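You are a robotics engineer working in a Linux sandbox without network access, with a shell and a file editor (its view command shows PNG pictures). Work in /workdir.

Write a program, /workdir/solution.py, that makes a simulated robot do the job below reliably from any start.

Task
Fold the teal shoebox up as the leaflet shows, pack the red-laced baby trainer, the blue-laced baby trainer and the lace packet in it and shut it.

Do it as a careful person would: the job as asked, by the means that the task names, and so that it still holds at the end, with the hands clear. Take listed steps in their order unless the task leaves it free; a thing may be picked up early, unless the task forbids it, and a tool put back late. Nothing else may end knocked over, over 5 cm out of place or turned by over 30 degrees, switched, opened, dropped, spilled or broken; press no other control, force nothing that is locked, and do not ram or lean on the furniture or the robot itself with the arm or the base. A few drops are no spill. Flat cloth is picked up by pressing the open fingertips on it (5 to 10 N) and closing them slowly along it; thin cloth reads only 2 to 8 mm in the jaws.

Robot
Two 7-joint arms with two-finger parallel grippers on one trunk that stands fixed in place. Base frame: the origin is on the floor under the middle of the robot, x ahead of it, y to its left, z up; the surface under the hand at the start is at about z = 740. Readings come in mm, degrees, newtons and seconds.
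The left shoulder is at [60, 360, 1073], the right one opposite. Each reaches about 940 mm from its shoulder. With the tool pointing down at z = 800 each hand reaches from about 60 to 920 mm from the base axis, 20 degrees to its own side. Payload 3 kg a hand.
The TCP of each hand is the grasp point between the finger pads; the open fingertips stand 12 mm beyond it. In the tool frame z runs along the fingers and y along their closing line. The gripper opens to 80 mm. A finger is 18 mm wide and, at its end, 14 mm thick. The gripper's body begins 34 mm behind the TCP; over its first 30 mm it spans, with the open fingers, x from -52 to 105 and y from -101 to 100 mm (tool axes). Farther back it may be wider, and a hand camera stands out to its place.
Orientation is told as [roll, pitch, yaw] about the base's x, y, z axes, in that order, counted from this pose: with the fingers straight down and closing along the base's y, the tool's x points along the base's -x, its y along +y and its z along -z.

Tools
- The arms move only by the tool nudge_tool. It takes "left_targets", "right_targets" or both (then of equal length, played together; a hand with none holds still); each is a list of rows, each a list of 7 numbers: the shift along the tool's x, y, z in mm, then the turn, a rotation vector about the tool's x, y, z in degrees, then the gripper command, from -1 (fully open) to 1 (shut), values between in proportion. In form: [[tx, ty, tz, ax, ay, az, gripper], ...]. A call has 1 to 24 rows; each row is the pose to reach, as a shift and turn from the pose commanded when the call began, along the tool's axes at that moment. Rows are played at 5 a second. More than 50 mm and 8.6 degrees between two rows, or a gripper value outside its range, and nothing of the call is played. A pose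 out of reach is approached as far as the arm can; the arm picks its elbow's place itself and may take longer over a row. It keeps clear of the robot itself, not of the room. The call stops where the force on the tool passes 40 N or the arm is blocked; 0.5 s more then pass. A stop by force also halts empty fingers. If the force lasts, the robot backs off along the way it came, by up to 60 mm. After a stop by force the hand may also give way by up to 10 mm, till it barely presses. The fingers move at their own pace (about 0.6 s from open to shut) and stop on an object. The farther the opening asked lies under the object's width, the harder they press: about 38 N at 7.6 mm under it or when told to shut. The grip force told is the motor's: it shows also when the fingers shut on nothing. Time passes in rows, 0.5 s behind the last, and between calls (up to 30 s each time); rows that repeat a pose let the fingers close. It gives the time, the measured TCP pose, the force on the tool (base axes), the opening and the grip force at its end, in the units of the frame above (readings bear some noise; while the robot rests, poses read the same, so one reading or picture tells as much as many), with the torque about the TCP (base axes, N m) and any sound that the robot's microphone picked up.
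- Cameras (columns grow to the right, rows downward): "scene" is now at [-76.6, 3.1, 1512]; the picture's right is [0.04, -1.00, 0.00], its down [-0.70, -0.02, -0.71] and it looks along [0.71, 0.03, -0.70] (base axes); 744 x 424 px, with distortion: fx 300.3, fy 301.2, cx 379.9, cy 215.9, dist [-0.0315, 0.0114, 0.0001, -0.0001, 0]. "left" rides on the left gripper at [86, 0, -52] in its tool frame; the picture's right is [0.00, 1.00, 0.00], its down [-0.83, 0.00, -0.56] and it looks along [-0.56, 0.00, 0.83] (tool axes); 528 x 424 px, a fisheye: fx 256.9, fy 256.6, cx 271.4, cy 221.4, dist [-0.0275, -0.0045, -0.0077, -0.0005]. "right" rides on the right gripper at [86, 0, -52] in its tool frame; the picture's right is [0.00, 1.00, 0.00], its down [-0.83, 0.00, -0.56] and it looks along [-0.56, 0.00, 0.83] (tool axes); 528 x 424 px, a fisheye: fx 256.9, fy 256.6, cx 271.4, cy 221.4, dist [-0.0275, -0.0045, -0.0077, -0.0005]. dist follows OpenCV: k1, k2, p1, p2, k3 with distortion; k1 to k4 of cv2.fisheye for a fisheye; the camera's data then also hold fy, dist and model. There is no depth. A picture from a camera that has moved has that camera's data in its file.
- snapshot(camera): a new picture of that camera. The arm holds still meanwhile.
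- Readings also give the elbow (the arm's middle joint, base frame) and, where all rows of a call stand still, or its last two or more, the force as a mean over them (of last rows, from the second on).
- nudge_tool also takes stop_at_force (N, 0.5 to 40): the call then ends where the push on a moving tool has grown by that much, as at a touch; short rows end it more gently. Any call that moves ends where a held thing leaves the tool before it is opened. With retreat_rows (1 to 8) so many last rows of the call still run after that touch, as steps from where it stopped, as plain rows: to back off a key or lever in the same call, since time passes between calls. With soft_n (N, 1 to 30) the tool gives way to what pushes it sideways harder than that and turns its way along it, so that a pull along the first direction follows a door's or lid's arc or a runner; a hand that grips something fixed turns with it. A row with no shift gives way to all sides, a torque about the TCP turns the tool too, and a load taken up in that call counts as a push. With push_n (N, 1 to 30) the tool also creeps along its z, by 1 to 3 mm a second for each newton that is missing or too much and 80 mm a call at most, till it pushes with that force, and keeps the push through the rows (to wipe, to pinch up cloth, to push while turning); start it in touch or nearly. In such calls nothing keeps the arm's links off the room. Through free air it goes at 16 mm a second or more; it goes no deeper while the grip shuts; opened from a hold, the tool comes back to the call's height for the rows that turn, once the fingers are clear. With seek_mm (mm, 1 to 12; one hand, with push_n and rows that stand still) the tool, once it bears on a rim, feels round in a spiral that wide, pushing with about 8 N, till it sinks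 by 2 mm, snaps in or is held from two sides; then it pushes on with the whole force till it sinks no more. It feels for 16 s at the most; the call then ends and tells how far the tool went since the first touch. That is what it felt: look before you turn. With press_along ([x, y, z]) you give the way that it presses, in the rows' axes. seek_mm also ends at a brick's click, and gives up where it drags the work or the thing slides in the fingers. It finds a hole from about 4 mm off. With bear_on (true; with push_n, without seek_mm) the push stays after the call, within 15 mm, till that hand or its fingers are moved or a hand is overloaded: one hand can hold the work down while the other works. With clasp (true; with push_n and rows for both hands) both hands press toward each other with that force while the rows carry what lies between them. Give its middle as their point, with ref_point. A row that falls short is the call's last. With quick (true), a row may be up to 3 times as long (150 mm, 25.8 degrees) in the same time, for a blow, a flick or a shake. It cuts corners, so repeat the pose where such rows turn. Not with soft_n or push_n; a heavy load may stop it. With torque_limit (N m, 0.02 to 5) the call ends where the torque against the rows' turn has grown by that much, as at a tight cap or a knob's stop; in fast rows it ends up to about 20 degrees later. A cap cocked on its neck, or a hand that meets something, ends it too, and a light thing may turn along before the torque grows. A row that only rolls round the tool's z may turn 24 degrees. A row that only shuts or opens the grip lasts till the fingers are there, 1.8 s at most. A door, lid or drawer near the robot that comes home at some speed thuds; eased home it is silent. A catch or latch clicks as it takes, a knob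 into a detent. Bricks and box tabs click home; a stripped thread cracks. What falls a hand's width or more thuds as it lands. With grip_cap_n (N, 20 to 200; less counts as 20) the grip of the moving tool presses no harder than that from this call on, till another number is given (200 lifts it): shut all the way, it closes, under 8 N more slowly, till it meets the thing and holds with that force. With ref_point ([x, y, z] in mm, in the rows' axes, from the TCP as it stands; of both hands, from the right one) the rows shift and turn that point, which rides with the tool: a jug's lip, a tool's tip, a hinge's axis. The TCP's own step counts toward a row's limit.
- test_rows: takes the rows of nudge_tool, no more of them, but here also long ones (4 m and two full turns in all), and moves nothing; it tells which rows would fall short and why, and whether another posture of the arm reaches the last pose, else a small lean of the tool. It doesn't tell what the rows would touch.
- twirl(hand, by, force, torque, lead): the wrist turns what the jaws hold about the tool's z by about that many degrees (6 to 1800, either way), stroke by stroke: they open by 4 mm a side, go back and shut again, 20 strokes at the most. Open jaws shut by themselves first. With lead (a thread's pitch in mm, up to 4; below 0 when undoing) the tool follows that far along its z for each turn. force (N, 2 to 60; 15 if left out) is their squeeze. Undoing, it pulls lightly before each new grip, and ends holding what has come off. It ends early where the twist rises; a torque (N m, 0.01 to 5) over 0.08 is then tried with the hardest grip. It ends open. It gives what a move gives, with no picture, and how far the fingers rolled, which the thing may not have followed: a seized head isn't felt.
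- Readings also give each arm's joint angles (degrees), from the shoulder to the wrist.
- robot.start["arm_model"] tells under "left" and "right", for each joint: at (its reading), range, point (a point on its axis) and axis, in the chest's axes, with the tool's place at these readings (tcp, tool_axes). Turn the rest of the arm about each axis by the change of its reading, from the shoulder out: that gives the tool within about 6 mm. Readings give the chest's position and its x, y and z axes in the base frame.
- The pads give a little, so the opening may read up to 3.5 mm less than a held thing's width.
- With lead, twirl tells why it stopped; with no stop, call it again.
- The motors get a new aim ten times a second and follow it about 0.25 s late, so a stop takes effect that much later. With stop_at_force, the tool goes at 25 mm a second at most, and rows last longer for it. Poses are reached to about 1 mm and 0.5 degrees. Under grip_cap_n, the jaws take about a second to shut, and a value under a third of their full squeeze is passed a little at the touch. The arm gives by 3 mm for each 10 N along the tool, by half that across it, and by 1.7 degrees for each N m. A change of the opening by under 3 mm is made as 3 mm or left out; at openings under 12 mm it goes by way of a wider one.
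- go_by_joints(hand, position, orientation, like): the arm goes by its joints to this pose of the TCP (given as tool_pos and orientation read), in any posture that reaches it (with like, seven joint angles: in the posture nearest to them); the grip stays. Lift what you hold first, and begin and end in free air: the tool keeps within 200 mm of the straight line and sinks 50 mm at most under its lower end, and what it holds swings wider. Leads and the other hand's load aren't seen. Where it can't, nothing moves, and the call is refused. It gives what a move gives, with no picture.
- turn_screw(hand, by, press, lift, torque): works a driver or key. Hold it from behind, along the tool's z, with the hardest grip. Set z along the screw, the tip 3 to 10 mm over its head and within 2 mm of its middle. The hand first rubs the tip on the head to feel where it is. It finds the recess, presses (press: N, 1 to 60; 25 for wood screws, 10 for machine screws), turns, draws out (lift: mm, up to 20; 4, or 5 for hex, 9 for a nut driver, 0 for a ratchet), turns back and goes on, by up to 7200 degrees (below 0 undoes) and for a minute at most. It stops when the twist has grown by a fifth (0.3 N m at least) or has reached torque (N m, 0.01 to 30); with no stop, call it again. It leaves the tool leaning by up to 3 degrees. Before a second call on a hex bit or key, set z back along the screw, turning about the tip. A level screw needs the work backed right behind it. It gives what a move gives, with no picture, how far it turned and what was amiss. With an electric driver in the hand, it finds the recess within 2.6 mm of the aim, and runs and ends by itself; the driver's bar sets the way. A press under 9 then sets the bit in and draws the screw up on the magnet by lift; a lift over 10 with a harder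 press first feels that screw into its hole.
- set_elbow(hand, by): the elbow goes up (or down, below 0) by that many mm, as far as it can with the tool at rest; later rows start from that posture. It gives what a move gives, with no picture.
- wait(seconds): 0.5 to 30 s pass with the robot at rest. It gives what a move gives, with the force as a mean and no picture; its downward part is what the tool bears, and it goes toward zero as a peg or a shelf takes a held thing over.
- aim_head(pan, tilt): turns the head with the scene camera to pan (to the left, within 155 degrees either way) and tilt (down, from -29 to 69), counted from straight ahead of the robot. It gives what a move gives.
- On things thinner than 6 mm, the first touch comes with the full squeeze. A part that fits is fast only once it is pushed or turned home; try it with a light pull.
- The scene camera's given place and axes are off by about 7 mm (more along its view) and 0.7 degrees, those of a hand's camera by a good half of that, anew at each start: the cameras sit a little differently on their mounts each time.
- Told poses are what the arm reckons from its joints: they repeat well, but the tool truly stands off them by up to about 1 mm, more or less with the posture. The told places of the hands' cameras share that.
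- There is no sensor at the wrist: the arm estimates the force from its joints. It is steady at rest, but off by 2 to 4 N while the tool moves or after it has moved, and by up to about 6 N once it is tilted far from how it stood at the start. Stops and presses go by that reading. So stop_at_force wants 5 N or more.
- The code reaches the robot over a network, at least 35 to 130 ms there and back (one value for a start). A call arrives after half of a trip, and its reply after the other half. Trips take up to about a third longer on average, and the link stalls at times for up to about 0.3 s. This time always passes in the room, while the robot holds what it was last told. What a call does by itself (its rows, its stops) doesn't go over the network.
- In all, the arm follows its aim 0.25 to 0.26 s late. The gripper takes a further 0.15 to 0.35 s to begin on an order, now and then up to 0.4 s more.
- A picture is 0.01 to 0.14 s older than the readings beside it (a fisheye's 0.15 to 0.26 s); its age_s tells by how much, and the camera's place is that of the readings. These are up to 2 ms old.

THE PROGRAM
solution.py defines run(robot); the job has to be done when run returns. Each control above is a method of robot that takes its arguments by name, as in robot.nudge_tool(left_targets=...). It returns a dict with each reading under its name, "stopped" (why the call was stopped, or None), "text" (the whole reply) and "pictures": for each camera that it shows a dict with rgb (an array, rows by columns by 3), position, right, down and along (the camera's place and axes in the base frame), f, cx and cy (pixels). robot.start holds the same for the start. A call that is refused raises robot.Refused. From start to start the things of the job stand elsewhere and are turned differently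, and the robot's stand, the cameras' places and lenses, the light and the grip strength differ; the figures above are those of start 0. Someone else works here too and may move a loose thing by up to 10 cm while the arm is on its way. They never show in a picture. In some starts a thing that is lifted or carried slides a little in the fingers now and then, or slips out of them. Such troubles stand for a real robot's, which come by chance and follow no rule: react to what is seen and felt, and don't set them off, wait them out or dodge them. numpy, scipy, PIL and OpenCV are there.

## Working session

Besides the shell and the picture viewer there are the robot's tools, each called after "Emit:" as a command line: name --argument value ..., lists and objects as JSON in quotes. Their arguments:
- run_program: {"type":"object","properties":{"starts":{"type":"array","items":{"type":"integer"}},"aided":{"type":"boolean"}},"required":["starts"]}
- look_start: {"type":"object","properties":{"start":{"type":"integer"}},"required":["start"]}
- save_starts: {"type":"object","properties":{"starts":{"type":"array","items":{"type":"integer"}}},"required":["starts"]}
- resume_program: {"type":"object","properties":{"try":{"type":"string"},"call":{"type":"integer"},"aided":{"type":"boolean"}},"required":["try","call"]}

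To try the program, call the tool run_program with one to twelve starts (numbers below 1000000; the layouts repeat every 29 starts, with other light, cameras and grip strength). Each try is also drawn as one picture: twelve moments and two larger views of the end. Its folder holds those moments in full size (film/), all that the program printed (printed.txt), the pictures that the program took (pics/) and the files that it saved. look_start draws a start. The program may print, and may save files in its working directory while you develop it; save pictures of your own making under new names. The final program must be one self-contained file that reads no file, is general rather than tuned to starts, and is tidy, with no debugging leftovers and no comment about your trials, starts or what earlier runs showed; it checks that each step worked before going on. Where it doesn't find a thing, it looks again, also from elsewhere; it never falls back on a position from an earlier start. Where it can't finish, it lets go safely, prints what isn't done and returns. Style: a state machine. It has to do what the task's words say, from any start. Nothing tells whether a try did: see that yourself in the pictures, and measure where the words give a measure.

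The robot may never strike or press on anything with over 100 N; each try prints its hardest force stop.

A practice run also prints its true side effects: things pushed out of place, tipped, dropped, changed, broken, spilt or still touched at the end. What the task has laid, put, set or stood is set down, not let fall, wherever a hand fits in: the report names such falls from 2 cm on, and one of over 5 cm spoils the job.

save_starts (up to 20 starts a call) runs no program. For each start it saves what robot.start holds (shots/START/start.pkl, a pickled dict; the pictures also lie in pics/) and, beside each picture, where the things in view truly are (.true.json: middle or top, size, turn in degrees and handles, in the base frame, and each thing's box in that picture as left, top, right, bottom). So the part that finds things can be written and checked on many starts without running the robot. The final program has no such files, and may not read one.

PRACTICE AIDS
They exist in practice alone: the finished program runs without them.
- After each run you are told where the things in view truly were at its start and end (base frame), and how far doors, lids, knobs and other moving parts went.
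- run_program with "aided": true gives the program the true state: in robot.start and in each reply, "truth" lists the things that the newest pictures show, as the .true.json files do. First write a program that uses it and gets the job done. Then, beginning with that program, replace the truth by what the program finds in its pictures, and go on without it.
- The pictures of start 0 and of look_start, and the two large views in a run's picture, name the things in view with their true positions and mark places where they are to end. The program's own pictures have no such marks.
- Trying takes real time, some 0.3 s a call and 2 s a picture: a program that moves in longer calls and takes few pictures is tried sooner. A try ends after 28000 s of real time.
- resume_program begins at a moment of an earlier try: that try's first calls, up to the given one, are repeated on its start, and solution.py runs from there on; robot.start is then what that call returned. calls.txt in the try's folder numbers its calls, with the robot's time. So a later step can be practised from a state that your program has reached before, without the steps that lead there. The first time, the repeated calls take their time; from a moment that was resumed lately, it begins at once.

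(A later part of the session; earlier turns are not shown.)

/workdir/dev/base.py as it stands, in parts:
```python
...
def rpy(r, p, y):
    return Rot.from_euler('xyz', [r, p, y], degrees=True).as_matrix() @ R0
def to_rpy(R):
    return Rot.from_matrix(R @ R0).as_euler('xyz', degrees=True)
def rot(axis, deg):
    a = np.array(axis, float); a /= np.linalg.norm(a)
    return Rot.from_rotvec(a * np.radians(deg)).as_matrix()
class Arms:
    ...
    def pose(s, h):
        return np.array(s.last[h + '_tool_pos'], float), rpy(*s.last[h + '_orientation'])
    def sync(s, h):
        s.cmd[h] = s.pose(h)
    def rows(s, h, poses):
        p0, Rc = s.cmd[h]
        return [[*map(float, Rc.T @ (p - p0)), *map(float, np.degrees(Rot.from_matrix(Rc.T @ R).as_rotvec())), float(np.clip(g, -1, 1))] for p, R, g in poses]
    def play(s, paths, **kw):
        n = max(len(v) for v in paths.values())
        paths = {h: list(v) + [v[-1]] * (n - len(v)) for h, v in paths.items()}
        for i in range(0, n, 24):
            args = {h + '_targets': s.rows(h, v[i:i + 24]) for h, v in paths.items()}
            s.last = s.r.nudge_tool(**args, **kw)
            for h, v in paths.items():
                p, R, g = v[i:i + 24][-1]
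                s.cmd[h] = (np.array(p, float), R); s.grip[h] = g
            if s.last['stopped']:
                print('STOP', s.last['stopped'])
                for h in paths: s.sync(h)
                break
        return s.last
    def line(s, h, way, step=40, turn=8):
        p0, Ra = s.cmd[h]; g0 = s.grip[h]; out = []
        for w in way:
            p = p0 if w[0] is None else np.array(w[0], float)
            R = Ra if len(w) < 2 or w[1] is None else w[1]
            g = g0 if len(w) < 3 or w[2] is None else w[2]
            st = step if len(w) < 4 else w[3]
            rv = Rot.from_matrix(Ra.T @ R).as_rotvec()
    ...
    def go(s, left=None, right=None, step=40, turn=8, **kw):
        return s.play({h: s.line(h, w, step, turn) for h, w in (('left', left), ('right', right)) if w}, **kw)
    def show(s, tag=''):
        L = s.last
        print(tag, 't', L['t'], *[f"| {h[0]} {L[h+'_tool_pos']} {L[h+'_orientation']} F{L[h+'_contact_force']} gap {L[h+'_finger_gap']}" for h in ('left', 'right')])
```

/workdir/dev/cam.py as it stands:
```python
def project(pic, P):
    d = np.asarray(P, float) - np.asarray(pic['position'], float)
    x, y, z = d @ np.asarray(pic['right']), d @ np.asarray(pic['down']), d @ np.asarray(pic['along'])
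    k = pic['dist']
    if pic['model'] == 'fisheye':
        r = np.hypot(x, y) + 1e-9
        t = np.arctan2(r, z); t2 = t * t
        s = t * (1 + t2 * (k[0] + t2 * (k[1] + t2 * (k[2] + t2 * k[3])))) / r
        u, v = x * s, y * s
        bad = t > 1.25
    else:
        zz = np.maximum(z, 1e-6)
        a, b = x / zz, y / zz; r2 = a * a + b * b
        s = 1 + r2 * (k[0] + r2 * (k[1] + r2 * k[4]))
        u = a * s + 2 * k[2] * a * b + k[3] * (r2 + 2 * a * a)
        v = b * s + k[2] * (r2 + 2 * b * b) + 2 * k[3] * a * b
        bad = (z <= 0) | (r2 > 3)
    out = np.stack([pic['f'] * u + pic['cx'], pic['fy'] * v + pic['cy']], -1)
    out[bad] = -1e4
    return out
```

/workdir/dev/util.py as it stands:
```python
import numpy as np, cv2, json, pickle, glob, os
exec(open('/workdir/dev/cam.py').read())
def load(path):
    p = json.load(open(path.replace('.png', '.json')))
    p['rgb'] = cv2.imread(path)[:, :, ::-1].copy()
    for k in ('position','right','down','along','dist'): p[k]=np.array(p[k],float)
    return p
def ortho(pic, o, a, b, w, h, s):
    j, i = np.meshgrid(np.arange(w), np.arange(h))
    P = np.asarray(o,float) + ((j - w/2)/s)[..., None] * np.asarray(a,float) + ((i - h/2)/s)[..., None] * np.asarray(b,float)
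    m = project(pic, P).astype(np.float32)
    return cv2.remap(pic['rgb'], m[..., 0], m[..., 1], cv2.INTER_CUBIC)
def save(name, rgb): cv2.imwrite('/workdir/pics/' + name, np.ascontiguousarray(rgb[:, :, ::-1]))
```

View /workdir/pics/z.png

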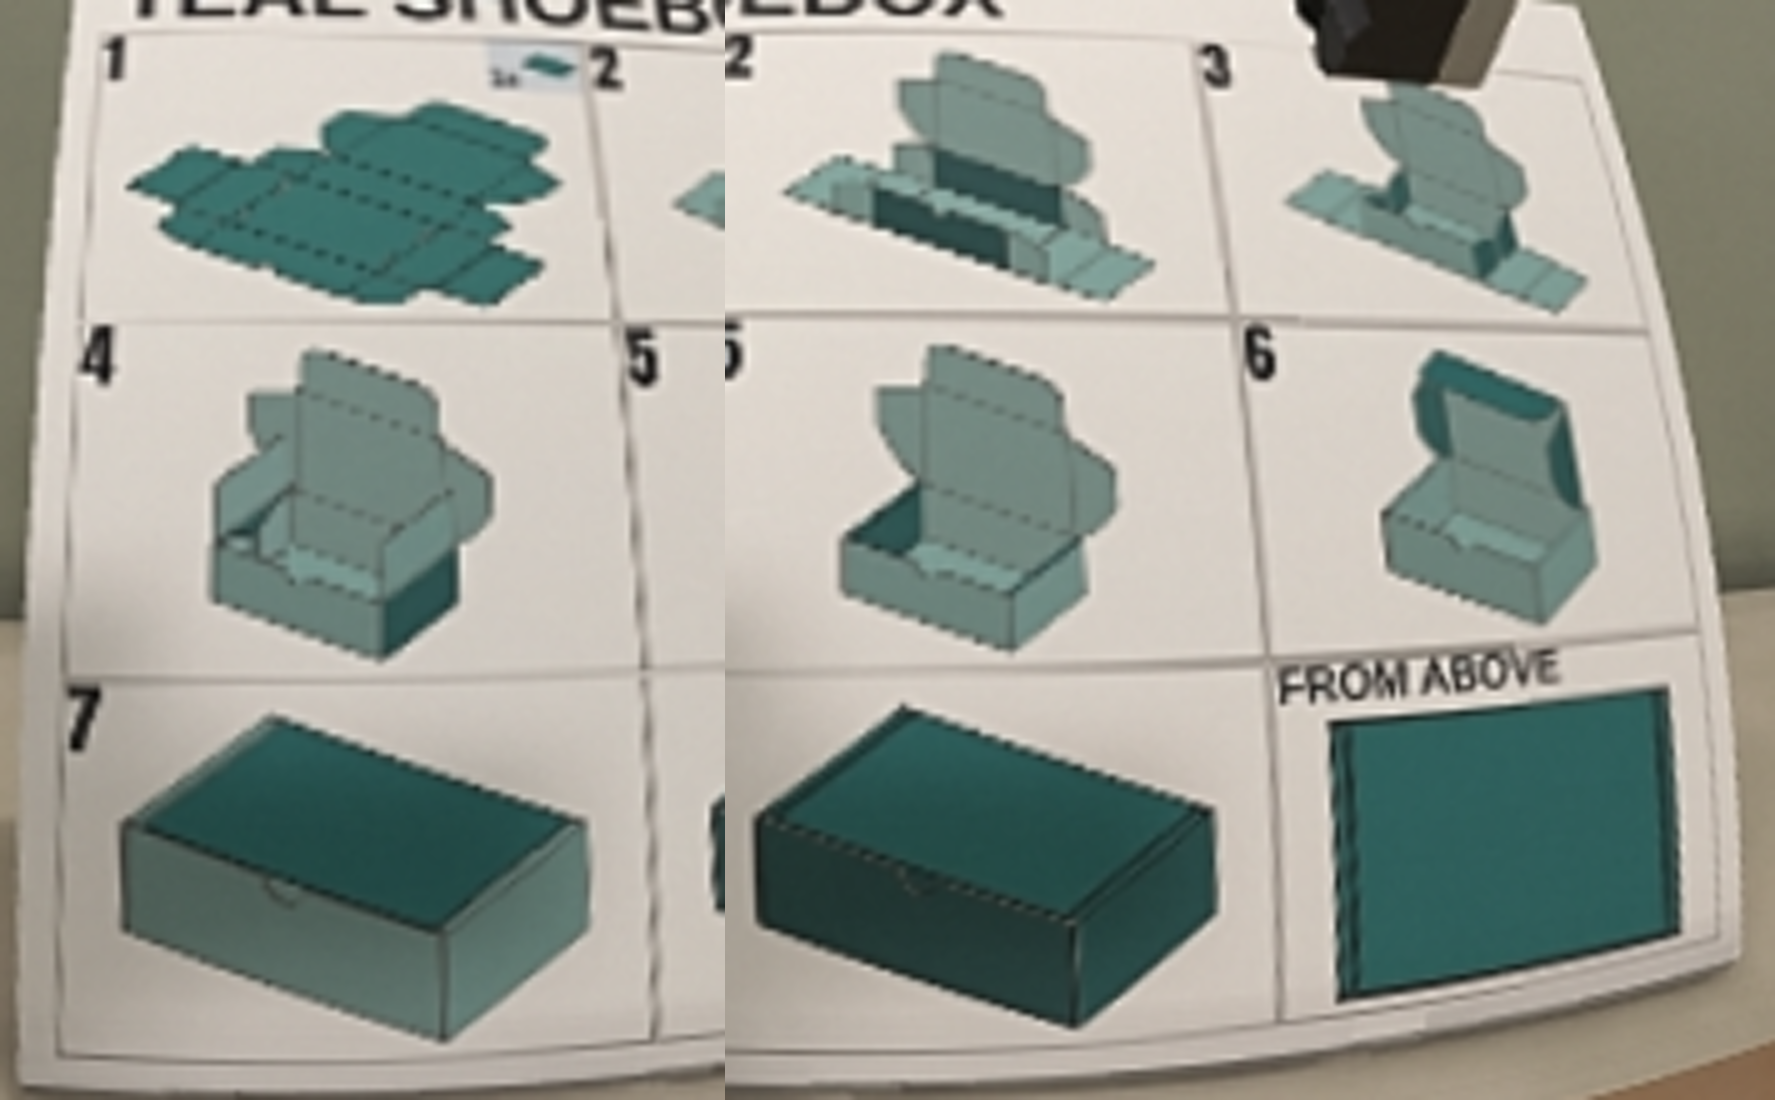

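View /workdir/pics/z2.png

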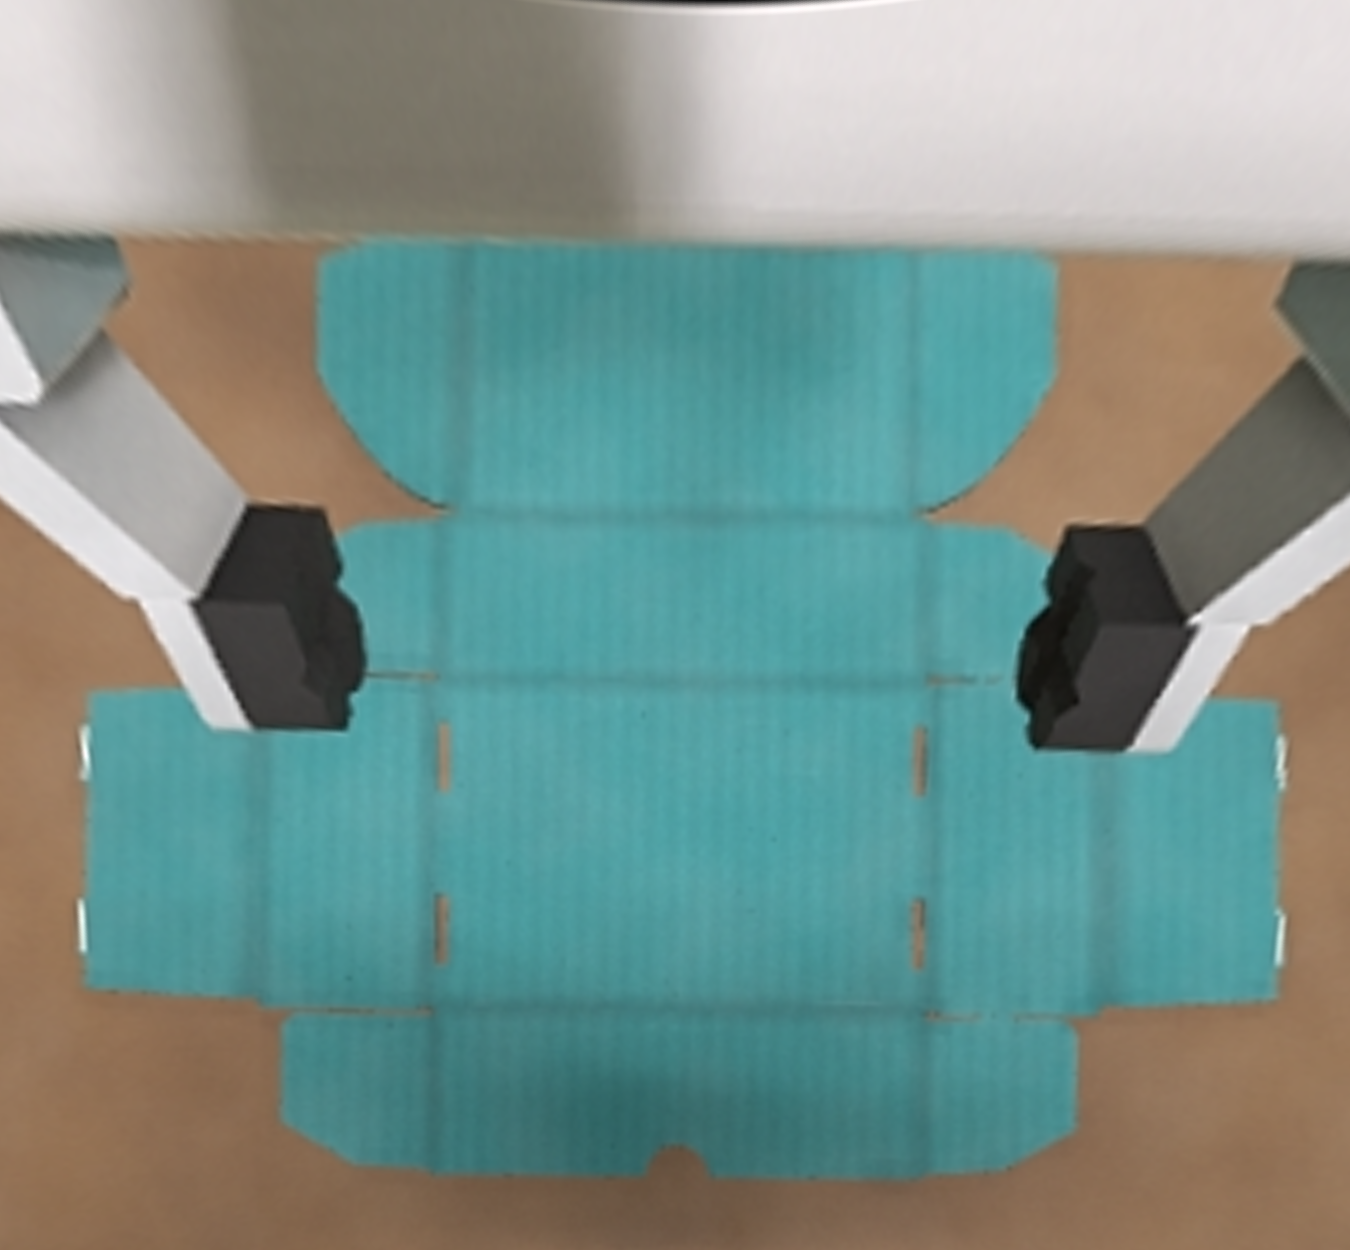

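```bash
cd /workdir; pip list 2>/dev/null | tr -s ' ' | tr '\n' ';'; 
python3 - <<'EOF'
s=open('/workdir/dev/base.py').read()
s=s.replace("""            if s.last['stopped']:
                print('STOP', s.last['stopped'])
                for h in paths: s.sync(h)
                break
""","""            if s.last['stopped']:
                print('STOP', s.last['stopped'])
                for h in paths: s.sync(h)
                break
            for h in paths:
                e = np.linalg.norm(s.pose(h)[0] - s.cmd[h][0]); a = np.degrees(Rot.from_matrix(s.pose(h)[1].T @ s.cmd[h][1]).magnitude())
                extra = [l for l in s.last['text'].split('\\n') if not l.startswith(('t:', 'left', 'right', 'chest', 'head'))]
                if extra: print('NOTE', extra)
                if e > 4 or a > 3:
                    print('SHORT', h, round(e, 1), round(a, 1)); s.sync(h)
""")
open('/workdir/dev/base.py','w').write(s)
EOF
cat > dev/e1.py <<'EOF'
def look_at(campos, target, upv):
    al = np.array(target,float)-campos; al/=np.linalg.norm(al)
    dn = np.array(upv,float); dn -= al*(dn@al); dn/=np.linalg.norm(dn)
    rt = np.cross(dn, al)
    C = np.array([[0,1,0],[-0.8265,0,-0.563],[-0.563,0,0.8265]]).T
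    R = np.array([rt,dn,al]).T @ C.T
    return np.array(campos)-R@np.array([86,0,-52]), R
def run(robot):
    A = Arms(robot)
    p,R = look_at(np.array([600,170,1000.]),[600,-100,1020],[0,0,1])
    print(p,to_rpy(R))
    A.go(left=[([600,250,1040],),(p,R)], right=[([600,-150,1000],rpy(0,0,0),-1)]); A.show()
    robot.snapshot(camera='left')
    A.go(right=[(None,rpy(0,0,90),-1)]); A.show(); robot.snapshot(camera='left')
    A.go(right=[(None,None,1)]*4); A.show(); robot.snapshot(camera='left')
    A.go(right=[(None,rpy(0,0,-90),1)]); A.show(); robot.snapshot(camera='left')
    A.go(right=[(None,rpy(0,0,0),1)]); A.show(); robot.snapshot(camera='left')
    # closeness
    A.go(left=[([600,200,950],rpy(0,0,90),1)], right=[([600,-200,950],rpy(0,0,-90),1)]); A.show()
    A.go(left=[([600,200,950],rpy(0,0,-90),1)], right=[([600,-200,950],rpy(0,0,90),1)]); A.show()
    for tilt in (0,15,30,45):
        Rl=rot([1,0,0],-tilt)@rpy(0,0,-90); Rr=rot([1,0,0],tilt)@rpy(0,0,90)
        A.go(left=[([600,150,900],Rl)], right=[([600,-150,900],Rr)])
        r=robot.test_rows(left_targets=A.rows('left',[(np.array([600,y,900]),Rl,1) for y in range(100,0,-10)]),right_targets=A.rows('right',[(np.array([600,-y,900]),Rr,1) for y in range(100,0,-10)]))
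        print(tilt, r['text'])
        r=A.go(left=[([600,12,900],Rl)], right=[([600,-12,900],Rr)],step=10); A.show(tilt); robot.snapshot(camera='scene')
    print(r['text'])
EOF
cat dev/base.py dev/e1.py > solution.py
```

```text
(no output)
```

Emit:
run_program --starts '[0]'

```text
start 0: the program ran to its end; ended at 47 s after 28 calls; force stops 1, the hardest at 50 N; side effects: none; picture: runs/004_start0/film.png
truly, at the start (base frame, mm): teal shoebox middle [587.0, 45.0, 747.0], turned -89.0 degrees; red-laced baby trainer middle [775.0, 321.0, 766.0], turned -49.0 degrees; teal shoebox inside top [591.0, 45.0, 748.0], turned -89.0 degrees; blue-laced baby trainer middle [774.0, -246.0, 766.0], turned 23.0 degrees; lace packet middle [658.0, -275.0, 755.0], turned 89.0 degrees; teal shoebox right inner wall middle [590.0, -130.0, 747.0], turned to -0.0 degrees (shut 90.0, open 0.0); teal shoebox left back ear middle [669.0, 155.0, 747.0], turned to 0.0 degrees (shut 90.0, open 0.0); teal shoebox left wall top middle [585.0, 191.0, 747.0], turned to -0.0 degrees (shut 90.0, open 0.0); teal shoebox left inner wall middle [585.0, 221.0, 747.0], turned to -0.0 degrees (shut 90.0, open 0.0); teal shoebox left outer wall middle [586.0, 160.0, 747.0], turned to 0.0 degrees (shut 90.0, open 0.0); teal shoebox right wall top middle [590.0, -100.0, 747.0], turned to -0.0 degrees (shut 90.0, open 0.0); teal shoebox right front ear middle [506.0, -64.0, 747.0], turned to -0.0 degrees (shut 90.0, open 0.0); teal shoebox left lid wing middle [755.0, 147.0, 747.0], turned to 0.0 degrees (shut 90.0, open 0.0); teal shoebox right outer wall middle [589.0, -69.0, 747.0], turned to 0.0 degrees (shut 90.0, open 0.0); teal shoebox left front ear middle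 [503.0, 152.0, 747.0], turned to -0.0 degrees (shut 90.0, open 0.0); teal shoebox back wall middle [672.0, 47.0, 747.0], turned to -0.0 degrees (shut 90.0, open 0.0)
truly, at the end (base frame, mm): teal shoebox middle [587.0, 45.0, 747.0], turned -89.0 degrees; red-laced baby trainer middle [775.0, 321.0, 766.0], turned -49.0 degrees; teal shoebox inside top [591.0, 45.0, 748.0], turned -89.0 degrees; blue-laced baby trainer middle [774.0, -246.0, 766.0], turned 23.0 degrees; lace packet middle [658.0, -275.0, 755.0], turned 89.0 degrees; teal shoebox right outer wall middle [589.0, -69.0, 747.0], turned to 0.0 degrees (shut 90.0, open 0.0); packing kit board middle [662.0, 47.0, 743.0], turned -89.0 degrees; teal shoebox back wall middle [672.0, 47.0, 747.0], turned to -0.0 degrees (shut 90.0, open 0.0); teal shoebox right back ear middle [672.0, -61.0, 747.0], turned to 0.0 degrees (shut 90.0, open 0.0); teal shoebox right wall top middle [590.0, -100.0, 747.0], turned to -0.0 degrees (shut 90.0, open 0.0); teal shoebox front wall middle [503.0, 44.0, 747.0], turned to 0.0 degrees (shut 90.0, open 0.0); teal shoebox right front ear middle [506.0, -64.0, 747.0], turned to -0.0 degrees (shut 90.0, open 0.0); teal shoebox right inner wall middle [590.0, -130.0, 747.0], turned to -0.0 degrees (shut 90.0, open 0.0); teal shoebox left outer wall middle [586.0, 160.0, 747.0], turned to 0.0 degrees (shut 90.0, open 0.0); teal shoebox left back ear middle [669.0, 155.0, 747.0], turned to 0.0 degrees (shut 90.0, open 0.0); teal shoebox lid middle [755.0, 48.0, 747.0], turned to 0.0 degrees (shut 90.0, open 0.0)
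truly, parts that move: teal shoebox right inner wall turns from 90 (shut) to 0 (open) degrees: -0 at the start, -0 to -0 on the way, -0 at the end; teal shoebox left back ear turns from 90 (shut) to 0 (open) degrees: 0 at the start, 0 to 0 on the way, 0 at the end; teal shoebox left wall top turns from 90 (shut) to 0 (open) degrees: -0 at the start, -0 to -0 on the way, -0 at the end; teal shoebox left inner wall turns from 90 (shut) to 0 (open) degrees: -0 at the start, -0 to -0 on the way, -0 at the end; teal shoebox left outer wall turns from 90 (shut) to 0 (open) degrees: 0 at the start, 0 to 0 on the way, 0 at the end; teal shoebox right wall top turns from 90 (shut) to 0 (open) degrees: -0 at the start, -0 to -0 on the way, -0 at the end; teal shoebox right front ear turns from 90 (shut) to 0 (open) degrees: -0 at the start, -0 to -0 on the way, -0 at the end; teal shoebox left lid wing turns from 90 (shut) to 0 (open) degrees: 0 at the start, 0 to 0 on the way, 0 at the end
 gap 0.0 | r [600.6, -199.8, 950.1] [0.0, 0.3, 90.1] F[-0.6, -0.7, -1.3] gap 0.0
0 every row is in reach
STOP stopped in row 11 (left hand): the arm was blocked (arm near the other arm); the commanded pose is now the measured one
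0 t 32.6 | l [600.6, 55.8, 900.1] [0.2, 0.2, -90.1] F[2.3, -2.0, -1.2] gap 0.0 | r [599.9, -55.8, 900.3] [0.0, 0.2, 89.9] F[0.3, -1.8, -1.1] gap 0.0
NOTE ['stops so far: 1']
NOTE ['stops so far: 1']
15 every row is in reach
STOP stopped in row 14 (left hand): the force on the tool passed its limit at 50 N (the readings are from after the stop) (hand on the other arm); the commanded pose is now the measured one
15 t 37.7 | l [606.1, 34.8, 897.8] [0.0, -17.5, -90.2] F[-0.2, 2.1, -1.2] gap 9.9 | r [606.8, -36.3, 898.7] [0.1, -18.2, 89.6] F[0.6, -2.4, -1.8] gap 0.0
NOTE ['stops so far: 2, the hardest at 50 N']
NOTE ['stops so far: 2, the hardest at 50 N']
30 every row is in reach
NOTE ['stops so far: 2, the hardest at 50 N']
SHORT left 10.3 1.1
NOTE ['stops so far: 2, the hardest at 50 N']
SHORT right 9.4 0.9
30 t 42.5 | l [603.7, 21.6, 899.9] [-0.3, -30.9, -89.3] F[1.9, 19.9, -2.7] gap 0.0 | r [603.0, -20.9, 899.5] [-0.3, -30.8, 89.8] F[1.1, -20.6, -1.2] gap 0.0
NOTE ['stops so far: 2, the hardest at 50 N']
SHORT left 10.7 1.7
NOTE ['stops so far: 2, the hardest at 50 N']
SHORT right 10.7 1.8
45 every row is in reach
NOTE ['stops so far: 2, the hardest at 50 N']
NOTE ['stops so far: 2, the hardest at 50 N']
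45 t 47.3 | l [601.6, 14.3, 898.5] [-0.5, -44.9, -89.4] F[1.2, 5.4, -0.9] gap 0.0 | r [601.5, -14.6, 899.7] [0.2, -45.0, 89.6] F[-0.4, -6.2, -0.7] gap 0.0
t: 47.3
left_tool_pos: [601.6, 14.3, 898.5]
left_orientation: [-0.5, -44.9, -89.4]
left_contact_force: [1.2, 5.4, -0.9]
left_moment: [-0.2, 0.15, 0.3]
left_finger_gap: 0.0
left_finger_force: 0.0
left_joint angles: [-36.9, 57.6, 65.5, 120.0, -18.9, 18.8, -63.4]
left_elbow: [332.9, 471.1, 1212.9]
right_tool_pos: [601.5, -14.6, 899.7]
right_orientation: [0.2, -45.0, 89.6]
right_contact_force: [-0.4, -6.2, -0.7]
right_moment: [0.24, 0.14, -0.32]
right_finger_gap: 0.0
right_finger_force: 27.3
right_joint angles: [-20.6, 37.8, 51.5, 118.5, 36.7, 22.4, -102.6]
right_elbow: [302.2, -382.0, 1291.0]
left joints allow a turn about the tool's z of: [170.0, -230.0]
right joints allow a turn about the tool's z of: [230.0, -170.0]
chest position: [0.0, -0.1, 1073.0]
chest axes: [[1.0, 0.0, 0.0], [0.0, 1.0, 0.0], [0.0, 0.0, 1.0]]
head pan, tilt: [2.0, 44.5]
stops so far: 2, the hardest at 50 N
```

```bash
cd /workdir; head -12 runs/004_start0/printed.txt | cut -c1-220; ls runs/004_start0/pics/*.png | xargs -n1 basename | tr '\n' ' '; python3 -c "
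exec(open('dev/util.py').read())
fs=sorted(glob.glob('runs/004_start0/pics/*_left.png'))[1:]
ims=[]
for f in fs:
    p=load(f); im=ortho(p,[600,-150,1060],[1,0,0],[0,0,-1],560,460,2)
    for k in range(-140,141,20):
        cv2.line(im,(280+2*k,450),(280+2*k,460),(255,0,0),1)
    for k in range(-40,160,20):
        cv2.line(im,(0,350-2*k),(10,350-2*k),(255,0,0),1)
    cv2.drawMarker(im,(280,350),(255,0,0),0,10)
    ims.append(im)
ims.append(ims[0]*0)
save('z.png',np.vstack([np.hstack(ims[:3]),np.hstack(ims[3:6])]))
"
```

```text
[ 600.           81.94177438 1048.44036051] [  0.         -59.97426251 -90.        ]
 t 3.8 | l [600.1, 81.7, 1049.0] [-0.4, -60.1, -89.8] F[1.9, -0.8, -0.9] gap 80.0 | r [599.7, -149.8, 999.6] [0.0, -0.1, 0.0] F[-0.3, -1.7, -1.0] gap 80.0
 t 6.8 | l [600.2, 82.0, 1048.5] [0.4, -60.0, -90.3] F[1.1, -0.8, -1.3] gap 80.0 | r [600.4, -150.3, 1000.1] [0.0, 0.1, 90.2] F[0.3, -1.0, -1.8] gap 80.0
 t 8.9 | l [600.2, 82.0, 1048.5] [0.4, -60.0, -90.3] F[1.0, -0.8, -1.4] gap 80.0 | r [600.4, -150.0, 1000.1] [0.0, 0.1, 90.1] F[0.1, -0.7, -1.6] gap 0.0
 t 14.1 | l [600.2, 82.1, 1048.5] [0.4, -60.0, -90.3] F[1.1, -0.8, -1.4] gap 80.0 | r [600.2, -149.3, 1000.6] [0.1, -0.1, -90.1] F[0.4, -1.3, 0.6] gap 0.0
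 t 17.2 | l [600.2, 82.0, 1048.5] [0.4, -60.0, -90.3] F[1.1, -0.8, -1.4] gap 80.0 | r [600.4, -150.2, 1000.4] [0.1, -0.1, 0.1] F[-0.3, -0.3, -1.5] gap 0.0
 t 22.5 | l [599.9, 199.8, 950.0] [0.2, -0.2, 90.0] F[2.6, -1.9, -0.1] gap 0.0 | r [600.3, -199.9, 950.1] [0.0, 0.1, -89.8] F[1.1, -0.7, -1.2] gap 0.0
 t 27.6 | l [600.1, 200.8, 949.7] [0.2, 0.2, -90.3] F[1.2, -3.2, -1.1] gap 0.0 | r [600.6, -199.8, 950.1] [0.0, 0.3, 90.1] F[-0.6, -0.7, -1.3] gap 0.0
0 every row is in reach
STOP stopped in row 11 (left hand): the arm was blocked (arm near the other arm); the commanded pose is now the measured one
0 t 32.6 | l [600.6, 55.8, 900.1] [0.2, 0.2, -90.1] F[2.3, -2.0, -1.2] gap 0.0 | r [599.9, -55.8, 900.3] [0.0, 0.2, 89.9] F[0.3, -1.8, -1.1] gap 0.0
NOTE ['stops so far: 1']
000_left.png 000_right.png 000_scene.png 002_left.png 005_left.png 007_left.png 010_left.png 012_left.png 020_scene.png 025_scene.png 029_scene.png 033_scene.png 
```

View /workdir/pics/z.png

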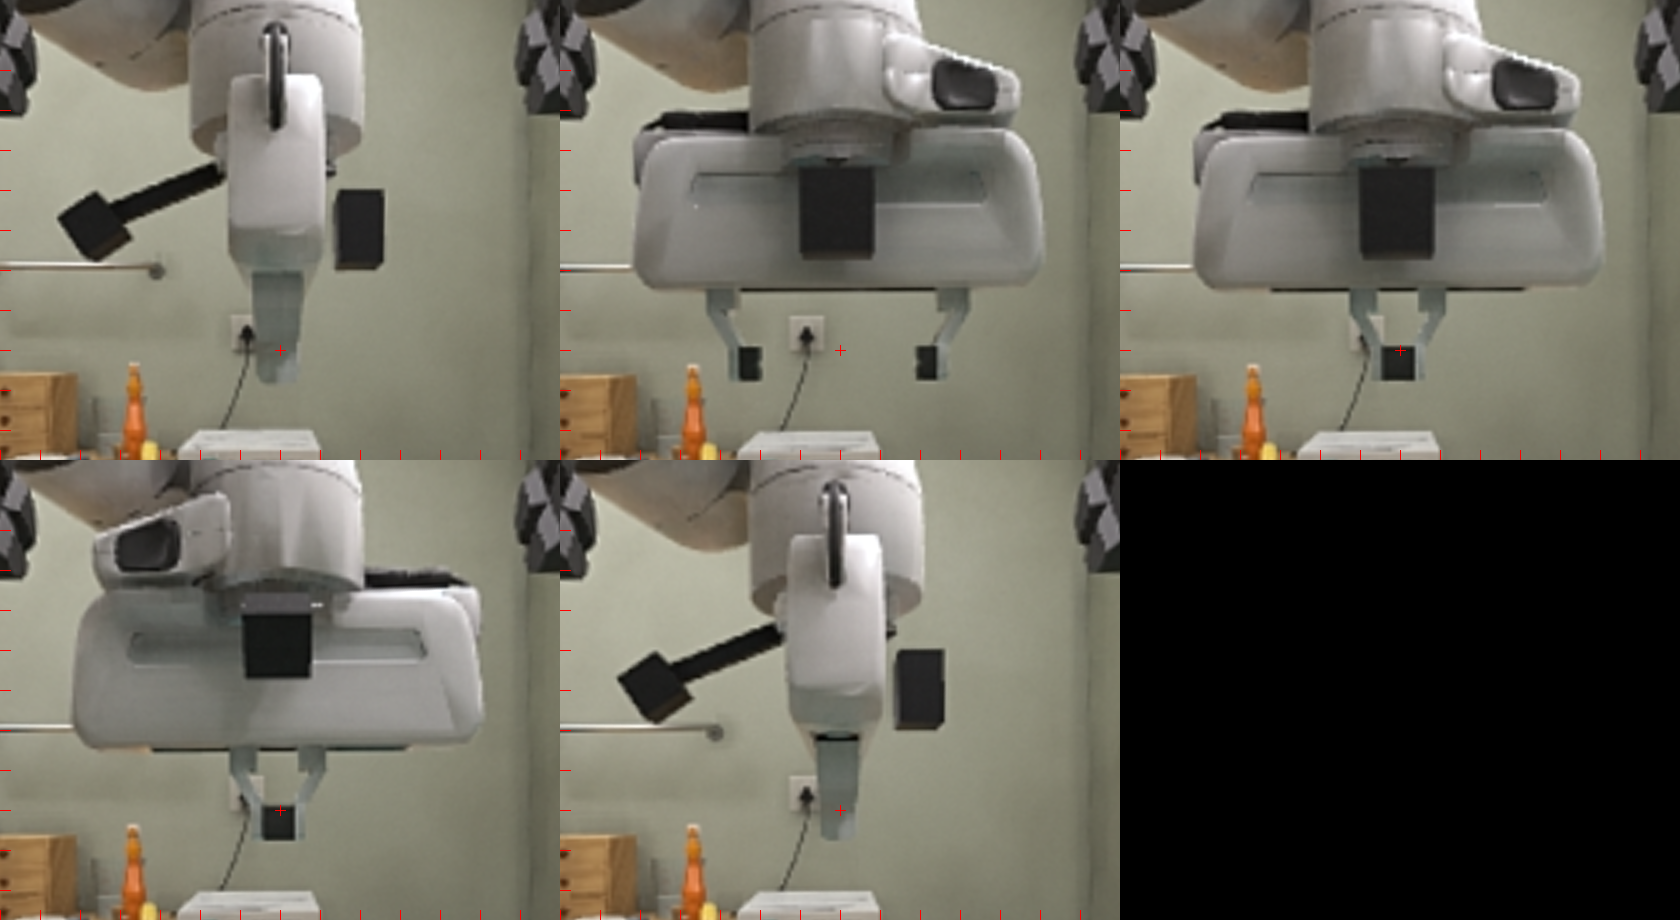

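```bash
cd /workdir; cat > dev/dbg.py <<'EOF'
SHORTN = {'teal shoebox ':'', 'left':'L','right':'R','front':'F','back':'B',' wall':'w',' ear':'e','outer':'out','inner':'in',' ':''}
def short(n):
    for a,b in SHORTN.items(): n=n.replace(a,b)
    return n
def truth(r):
    return {t['name']: t for t in r.get('truth', [])}
def tell(robot, tag='', cams=('scene',)):
    T={}
    for c in cams: T.update(truth(robot.snapshot(camera=c)))
    b=T.get('teal shoebox')
    print('>>',tag, (b['centre'],b['yaw'],b['tilt']) if b else None, ' '.join(f"{short(n)}={t['now']:.0f}" for n,t in sorted(T.items()) if 'now' in t and abs(t['now'])>0.6))
    return T
class Frame:
    def __init__(s, c, yaw):
        s.o=np.array([c[0],c[1],746.]); s.R=rot([0,0,1],yaw)
    def __call__(s,u,v,w): return s.o+s.R@np.array([u,v,w],float)
    def inv(s,p): return s.R.T@(np.array(p)-s.o)
def tool(F, cam_dir, lean_dir=0, lean=0):
    """camera side points to cam_dir (deg in box frame), top leans by lean toward lean_dir"""
    R = rot([0,0,1], cam_dir) @ np.diag([1.,-1,-1])
    return F.R @ rot([-np.sin(np.radians(lean_dir)), np.cos(np.radians(lean_dir)), 0], lean) @ R
def at(F, R, p, off):
    return F(*p) - R @ np.array(off,float)
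EOF
python3 - <<'EOF'
s=open('/workdir/dev/base.py').read()
s=s.replace("'chest', 'head'))","'chest', 'head', 'stops so'))")
s=s.replace("""print(tag, 't', L['t'], *[f"| {h[0]} {L[h+'_tool_pos']} {L[h+'_orientation']} F{L[h+'_contact_force']} gap {L[h+'_finger_gap']}" for h in ('left', 'right')])""",
"""print(tag, 't', L['t'], *[f"| {h[0]} err{np.round(s.pose(h)[0]-s.cmd[h][0],1).tolist()} z{L[h+'_tool_pos'][2]} F{L[h+'_contact_force']}" for h in ('left', 'right')])""")
open('/workdir/dev/base.py','w').write(s)
EOF
cat > dev/e1.py <<'EOF'
def run(robot):
    A = Arms(robot)
    b=truth(robot.start)['teal shoebox']; F=Frame(b['centre'],b['yaw'])
    RL=tool(F,180,180,35); offL=(9,0,12)
    RR=tool(F,-90); offR=(-9,0,12)
    A.go(left=[(at(F,RL,(-50,20,100),offL),RL,1),(at(F,RL,(-50,20,8),offL),)], right=[(at(F,RR,(55,-119,100),offR),RR,1),(at(F,RR,(55,-119,6),offR),)]); A.show('above')
    for w in (3,1,-1,-2):
        A.go(left=[(at(F,RL,(-50,20,w),offL),)],right=[(at(F,RR,(55,-119,max(w-1,-1)),offR),)]); A.show(f'w{w}')
    for v in (-116,-114,-113,-112,-111):
        A.go(right=[(at(F,RR,(55,v,-1),offR),)]); A.show(f'v{v}')
    tell(robot,'pushed',('left',))
    rad=55
    for a0,a1 in ((0,10),(10,25),(25,50)):
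        A.go(right=[(at(F,RR,(55,-56-rad*np.cos(np.radians(a)),rad*np.sin(np.radians(a))),offR),) for a in np.arange(a0,a1+1,2.5)]); A.show(f'a{a1}')
        tell(robot,a1,('left','right'))
    A.go(right=[(at(F,RR,(55,-130,42),offR),)],step=5); tell(robot,'released',('left','right'))
    robot.wait(seconds=10); tell(robot,'released+10',('left','right'))
    for v in (-65,-57,-50,-40):
        A.go(right=[(at(F,RR,(55,-130,20),offR),),(at(F,RR,(55,v,20),offR),)],step=8); A.show(v); tell(robot,f'pushed {v}',('left',))
        A.go(right=[(at(F,RR,(55,-130,20),offR),)],step=8); tell(robot,'released',('left',))
    robot.wait(seconds=20); tell(robot,'released+20',('left',))
EOF
cat dev/base.py dev/dbg.py dev/e1.py > solution.py
```

```text
(no output)
```

Emit:
run_program --starts '[0]' --aided true

```text
start 0: the program ran to its end; ended at 74 s after 44 calls; force stops 0; side effects: baby box is still touched; picture: runs/005_start0/film.png
truly, at the start (base frame, mm): teal shoebox middle [587.0, 45.0, 747.0], turned -89.0 degrees; red-laced baby trainer middle [775.0, 321.0, 766.0], turned -49.0 degrees; teal shoebox inside top [591.0, 45.0, 748.0], turned -89.0 degrees; blue-laced baby trainer middle [774.0, -246.0, 766.0], turned 23.0 degrees; lace packet middle [658.0, -275.0, 755.0], turned 89.0 degrees; teal shoebox right inner wall middle [590.0, -130.0, 747.0], turned to -0.0 degrees (shut 90.0, open 0.0); teal shoebox left back ear middle [669.0, 155.0, 747.0], turned to 0.0 degrees (shut 90.0, open 0.0); teal shoebox left wall top middle [585.0, 191.0, 747.0], turned to -0.0 degrees (shut 90.0, open 0.0); teal shoebox left inner wall middle [585.0, 221.0, 747.0], turned to -0.0 degrees (shut 90.0, open 0.0); teal shoebox left outer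 wall middle [586.0, 160.0, 747.0], turned to 0.0 degrees (shut 90.0, open 0.0); teal shoebox right wall top middle [590.0, -100.0, 747.0], turned to -0.0 degrees (shut 90.0, open 0.0); teal shoebox right front ear middle [506.0, -64.0, 747.0], turned to -0.0 degrees (shut 90.0, open 0.0); teal shoebox left lid wing middle [755.0, 147.0, 747.0], turned to 0.0 degrees (shut 90.0, open 0.0); teal shoebox right outer wall middle [589.0, -69.0, 747.0], turned to 0.0 degrees (shut 90.0, open 0.0); teal shoebox left front ear middle [503.0, 152.0, 747.0], turned to -0.0 degrees (shut 90.0, open 0.0); teal shoebox back wall middle [672.0, 47.0, 747.0], turned to -0.0 degrees (shut 90.0, open 0.0)
truly, at the end (base frame, mm): teal shoebox middle [589.0, 45.0, 747.0], turned -89.0 degrees; red-laced baby trainer middle [775.0, 321.0, 766.0], turned -49.0 degrees; teal shoebox inside top [593.0, 46.0, 748.0], turned -89.0 degrees; blue-laced baby trainer middle [774.0, -246.0, 766.0], turned 23.0 degrees; lace packet middle [658.0, -276.0, 755.0], turned 89.0 degrees; teal shoebox left outer wall middle [586.0, 160.0, 747.0], turned to 0.0 degrees (shut 90.0, open 0.0); packing kit board middle [662.0, 47.0, 743.0], turned -89.0 degrees; teal shoebox back wall middle [673.0, 47.0, 747.0], turned to 0.0 degrees (shut 90.0, open 0.0); teal shoebox right front ear middle [508.0, -65.0, 747.0], turned to 0.0 degrees (shut 90.0, open 0.0); teal shoebox front wall middle [505.0, 43.0, 747.0], turned to 0.8 degrees (shut 90.0, open 0.0); teal shoebox left back ear middle [669.0, 155.0, 747.0], turned to 0.0 degrees (shut 90.0, open 0.0); teal shoebox left wall top middle [585.0, 191.0, 747.0], turned to -0.0 degrees (shut 90.0, open 0.0); teal shoebox left front ear middle [503.0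, 151.0, 747.0], turned to 0.0 degrees (shut 90.0, open 0.0); teal shoebox left inner wall middle [585.0, 221.0, 747.0], turned to 0.0 degrees (shut 90.0, open 0.0); teal shoebox right outer wall middle [591.0, -69.0, 747.0], turned to -0.0 degrees (shut 90.0, open 0.0); teal shoebox lid middle [757.0, 49.0, 747.0], turned to -0.0 degrees (shut 90.0, open 0.0)
truly, parts that move: teal shoebox right inner wall turns from 90 (shut) to 0 (open) degrees: -0 at the start, -0 to -0 on the way, -0 at the end; teal shoebox left back ear turns from 90 (shut) to 0 (open) degrees: 0 at the start, 0 to 0 on the way, 0 at the end; teal shoebox left wall top turns from 90 (shut) to 0 (open) degrees: -0 at the start, -0 to -0 on the way, -0 at the end; teal shoebox left inner wall turns from 90 (shut) to 0 (open) degrees: -0 at the start, -0 to -0 on the way, 0 at the end; teal shoebox left outer wall turns from 90 (shut) to 0 (open) degrees: 0 at the start, 0 to 0 on the way, 0 at the end; teal shoebox right wall top turns from 90 (shut) to 0 (open) degrees: -0 at the start, -0 to -0 on the way, -0 at the end; teal shoebox right front ear turns from 90 (shut) to 0 (open) degrees: -0 at the start, -0 to -0 on the way, 0 at the end; teal shoebox left lid wing turns from 90 (shut) to 0 (open) degrees: 0 at the start, 0 to 0 on the way, 0 at the end
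]
w3 t 4.3 | l err[-0.3, -0.3, 0.7] z764.7 F[0.9, -1.0, 0.5] | r err[0.5, 0.2, 0.6] z760.6 F[0.6, 0.7, 0.4]
w1 t 5.1 | l err[-0.2, 0.0, 1.0] z763.0 F[0.7, -0.2, 3.1] | r err[0.6, 0.0, 0.3] z758.3 F[0.8, 0.3, 2.0]
w-1 t 5.9 | l err[-0.3, 0.0, 2.9] z762.9 F[-0.3, -0.1, 8.1] | r err[0.6, 0.0, 1.3] z758.3 F[0.8, 0.3, 2.7]
w-2 t 6.7 | l err[-0.2, 0.0, 3.9] z762.9 F[-1.1, 0.1, 10.6] | r err[0.6, 0.0, 1.3] z758.3 F[0.9, 0.4, 2.7]
v-116 t 7.5 | l err[-0.2, 0.0, 3.9] z762.9 F[-1.3, 0.3, 11.0] | r err[0.4, 0.1, 1.4] z758.4 F[-1.0, -0.3, 3.1]
v-114 t 8.2 | l err[-0.2, 0.0, 3.9] z762.9 F[-0.7, -0.1, 10.2] | r err[-0.4, 0.0, 1.5] z758.5 F[-2.3, -0.5, 2.9]
v-113 t 9.0 | l err[-0.2, 0.0, 3.9] z762.9 F[-0.8, 0.0, 10.3] | r err[-0.1, 0.4, 1.6] z758.6 F[-1.9, -1.3, 4.8]
v-112 t 9.8 | l err[-0.2, 0.0, 3.9] z762.9 F[-0.9, -0.1, 10.5] | r err[-0.7, 0.5, 1.6] z758.6 F[-2.9, -0.5, 2.4]
v-111 t 10.6 | l err[0.1, 0.1, 3.9] z762.9 F[-0.7, 1.1, 12.9] | r err[-0.4, 0.4, 1.6] z758.6 F[-2.1, -0.5, 1.4]
>> pushed ([588.0, 46.0, 747.0], -89.0, 0) 
a10 t 12.2 | l err[0.3, 0.2, 3.9] z762.9 F[0.5, 0.4, 11.1] | r err[-0.0, -0.1, 0.3] z767.9 F[-1.3, -0.6, -1.8]
>> 10 ([588.0, 45.0, 747.0], -89.0, 0) Fw=1
a25 t 14.3 | l err[0.3, 0.2, 3.9] z762.9 F[0.3, 0.5, 11.5] | r err[0.6, 0.2, 0.5] z781.7 F[0.5, -1.3, 0.4]
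>> 25 ([588.0, 45.0, 747.0], -89.0, 0) Fw=1
a50 t 17.3 | l err[0.3, 0.1, 3.9] z762.9 F[0.9, 0.2, 10.6] | r err[0.3, 0.2, 0.2] z800.3 F[-1.2, -0.4, -2.5]
>> 50 ([588.0, 45.0, 747.0], -89.0, 0) Fw=1
>> released ([588.0, 45.0, 747.0], -89.0, 0) Fw=1
>> released+10 ([589.0, 45.0, 747.0], -89.0, 0) Fw=1
-65 t 33.5 | l err[0.5, -0.1, 3.9] z762.9 F[0.7, 0.4, 11.1] | r err[0.3, -0.2, -0.2] z777.8 F[-0.2, -1.1, -1.6]
>> pushed -65 ([589.0, 45.0, 747.0], -89.0, 0) Fw=1
>> released ([589.0, 45.0, 747.0], -89.0, 0) Fw=1
-57 t 38.8 | l err[0.5, -0.1, 3.9] z762.9 F[0.8, 0.4, 11.4] | r err[-0.1, -0.5, 0.0] z778.0 F[0.0, -1.4, -1.2]
>> pushed -57 ([589.0, 45.0, 747.0], -89.0, 0) Fw=1
>> released ([589.0, 45.0, 747.0], -89.0, 0) Fw=1
-50 t 44.5 | l err[0.6, -0.1, 3.9] z762.9 F[1.0, -0.1, 10.9] | r err[-0.1, -0.3, 0.0] z778.0 F[-1.6, -1.0, -1.3]
>> pushed -50 ([589.0, 45.0, 747.0], -89.0, 0) Fw=1
>> released ([589.0, 45.0, 747.0], -89.0, 0) Fw=1
-40 t 50.6 | l err[0.6, -0.1, 3.9] z762.9 F[1.5, 0.1, 10.1] | r err[0.5, 0.2, 0.2] z778.2 F[-1.5, 0.5, -1.2]
>> pushed -40 ([589.0, 45.0, 747.0], -89.0, 0) Fw=1
>> released ([589.0, 45.0, 747.0], -89.0, 0) Fw=1
>> released+20 ([589.0, 45.0, 747.0], -89.0, 0) Fw=1
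```

```bash
cd /workdir; ls runs/005_start0/pics/*.png | xargs -n1 basename | tr '\n' ' '; python3 -c "
exec(open('dev/util.py').read())
fs=sorted(glob.glob('runs/005_start0/pics/*_right.png'))[1:3]
fl=sorted(glob.glob('runs/005_start0/pics/*_left.png'))[1:2]
ims=[cv2.resize(load(f)['rgb'][200:424,150:400],None,fx=2.2,fy=2.2,interpolation=cv2.INTER_CUBIC) for f in fs+fl]
save('z.png',np.hstack(ims))
"
```

```text
000_left.png 000_right.png 000_scene.png 013_left.png 015_left.png 016_right.png 018_left.png 019_right.png 022_left.png 023_right.png 025_left.png 026_right.png 029_left.png 030_right.png 032_left.png 035_left.png 037_left.png 040_left.png 042_left.png 045_left.png 047_left.png 050_left.png 053_left.png 
```

View /workdir/pics/z.png

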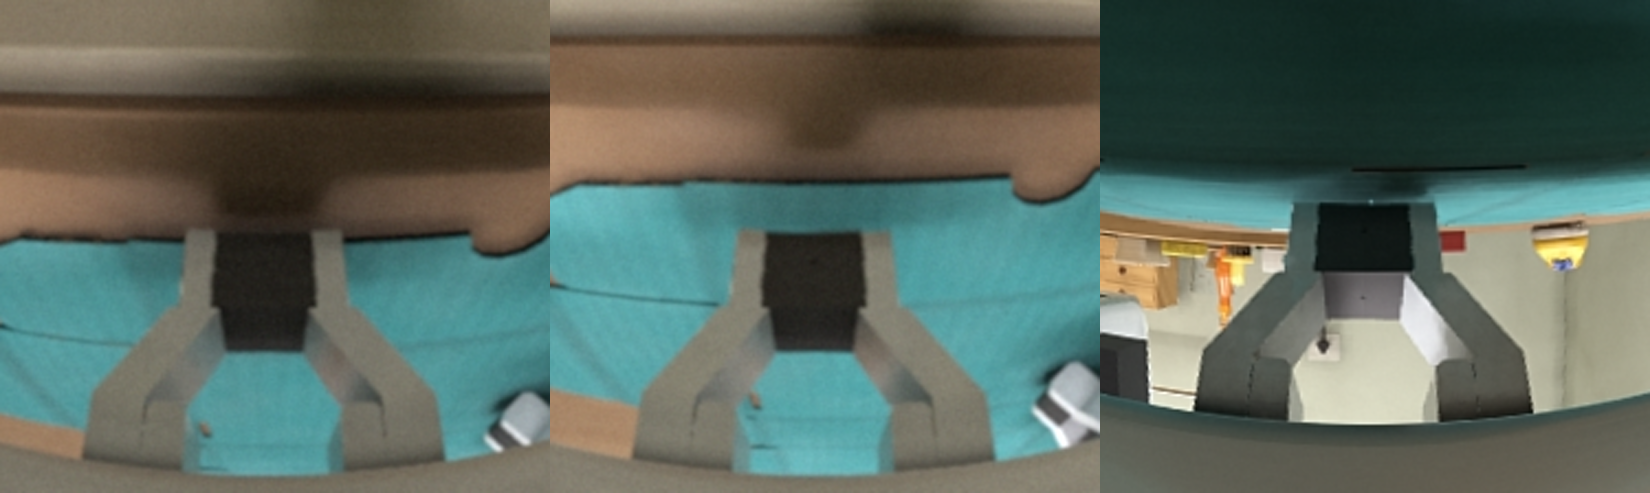

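```bash
cd /workdir; cat > dev/e1.py <<'EOF'
def run(robot):
    A = Arms(robot)
    b=truth(robot.start)['teal shoebox']; F=Frame(b['centre'],b['yaw'])
    RL=tool(F,180,180,20); offL=(9,0,12)
    RR=tool(F,-90); offR=(-9,0,12)
    A.go(left=[(at(F,RL,(-60,0,100),offL),RL,1),(at(F,RL,(-60,0,8),offL),)], right=[(at(F,RR,(65,-119,100),offR),RR,1),(at(F,RR,(65,-119,6),offR),)])
    A.go(left=[(at(F,RL,(-60,0,-4),offL),)],right=[(at(F,RR,(65,-119,-1),offR),)],step=3); A.show(f'down'); print(A.last['left_moment'])
    for v in (-113,-111,-109,-107,-105):
        A.go(right=[(at(F,RR,(65,v,-1),offR),)]); A.show(f'v{v}')
        T=tell(robot,'pushed',('left',))
    b=T['teal shoebox']; F=Frame(b['centre'],b['yaw'])
    rad=54
    for a0,a1 in ((0,5),(5,10),(10,25)):
        A.go(right=[(at(F,RR,(65,-56-(rad-a*.1)*np.cos(np.radians(a)),rad*np.sin(np.radians(a))),offR),) for a in np.arange(a0,a1+1,2.5)]); A.show(f'a{a1}')
        tell(robot,a1,('left','right'))
EOF
cat dev/base.py dev/dbg.py dev/e1.py > solution.py
```

```text
(no output)
```

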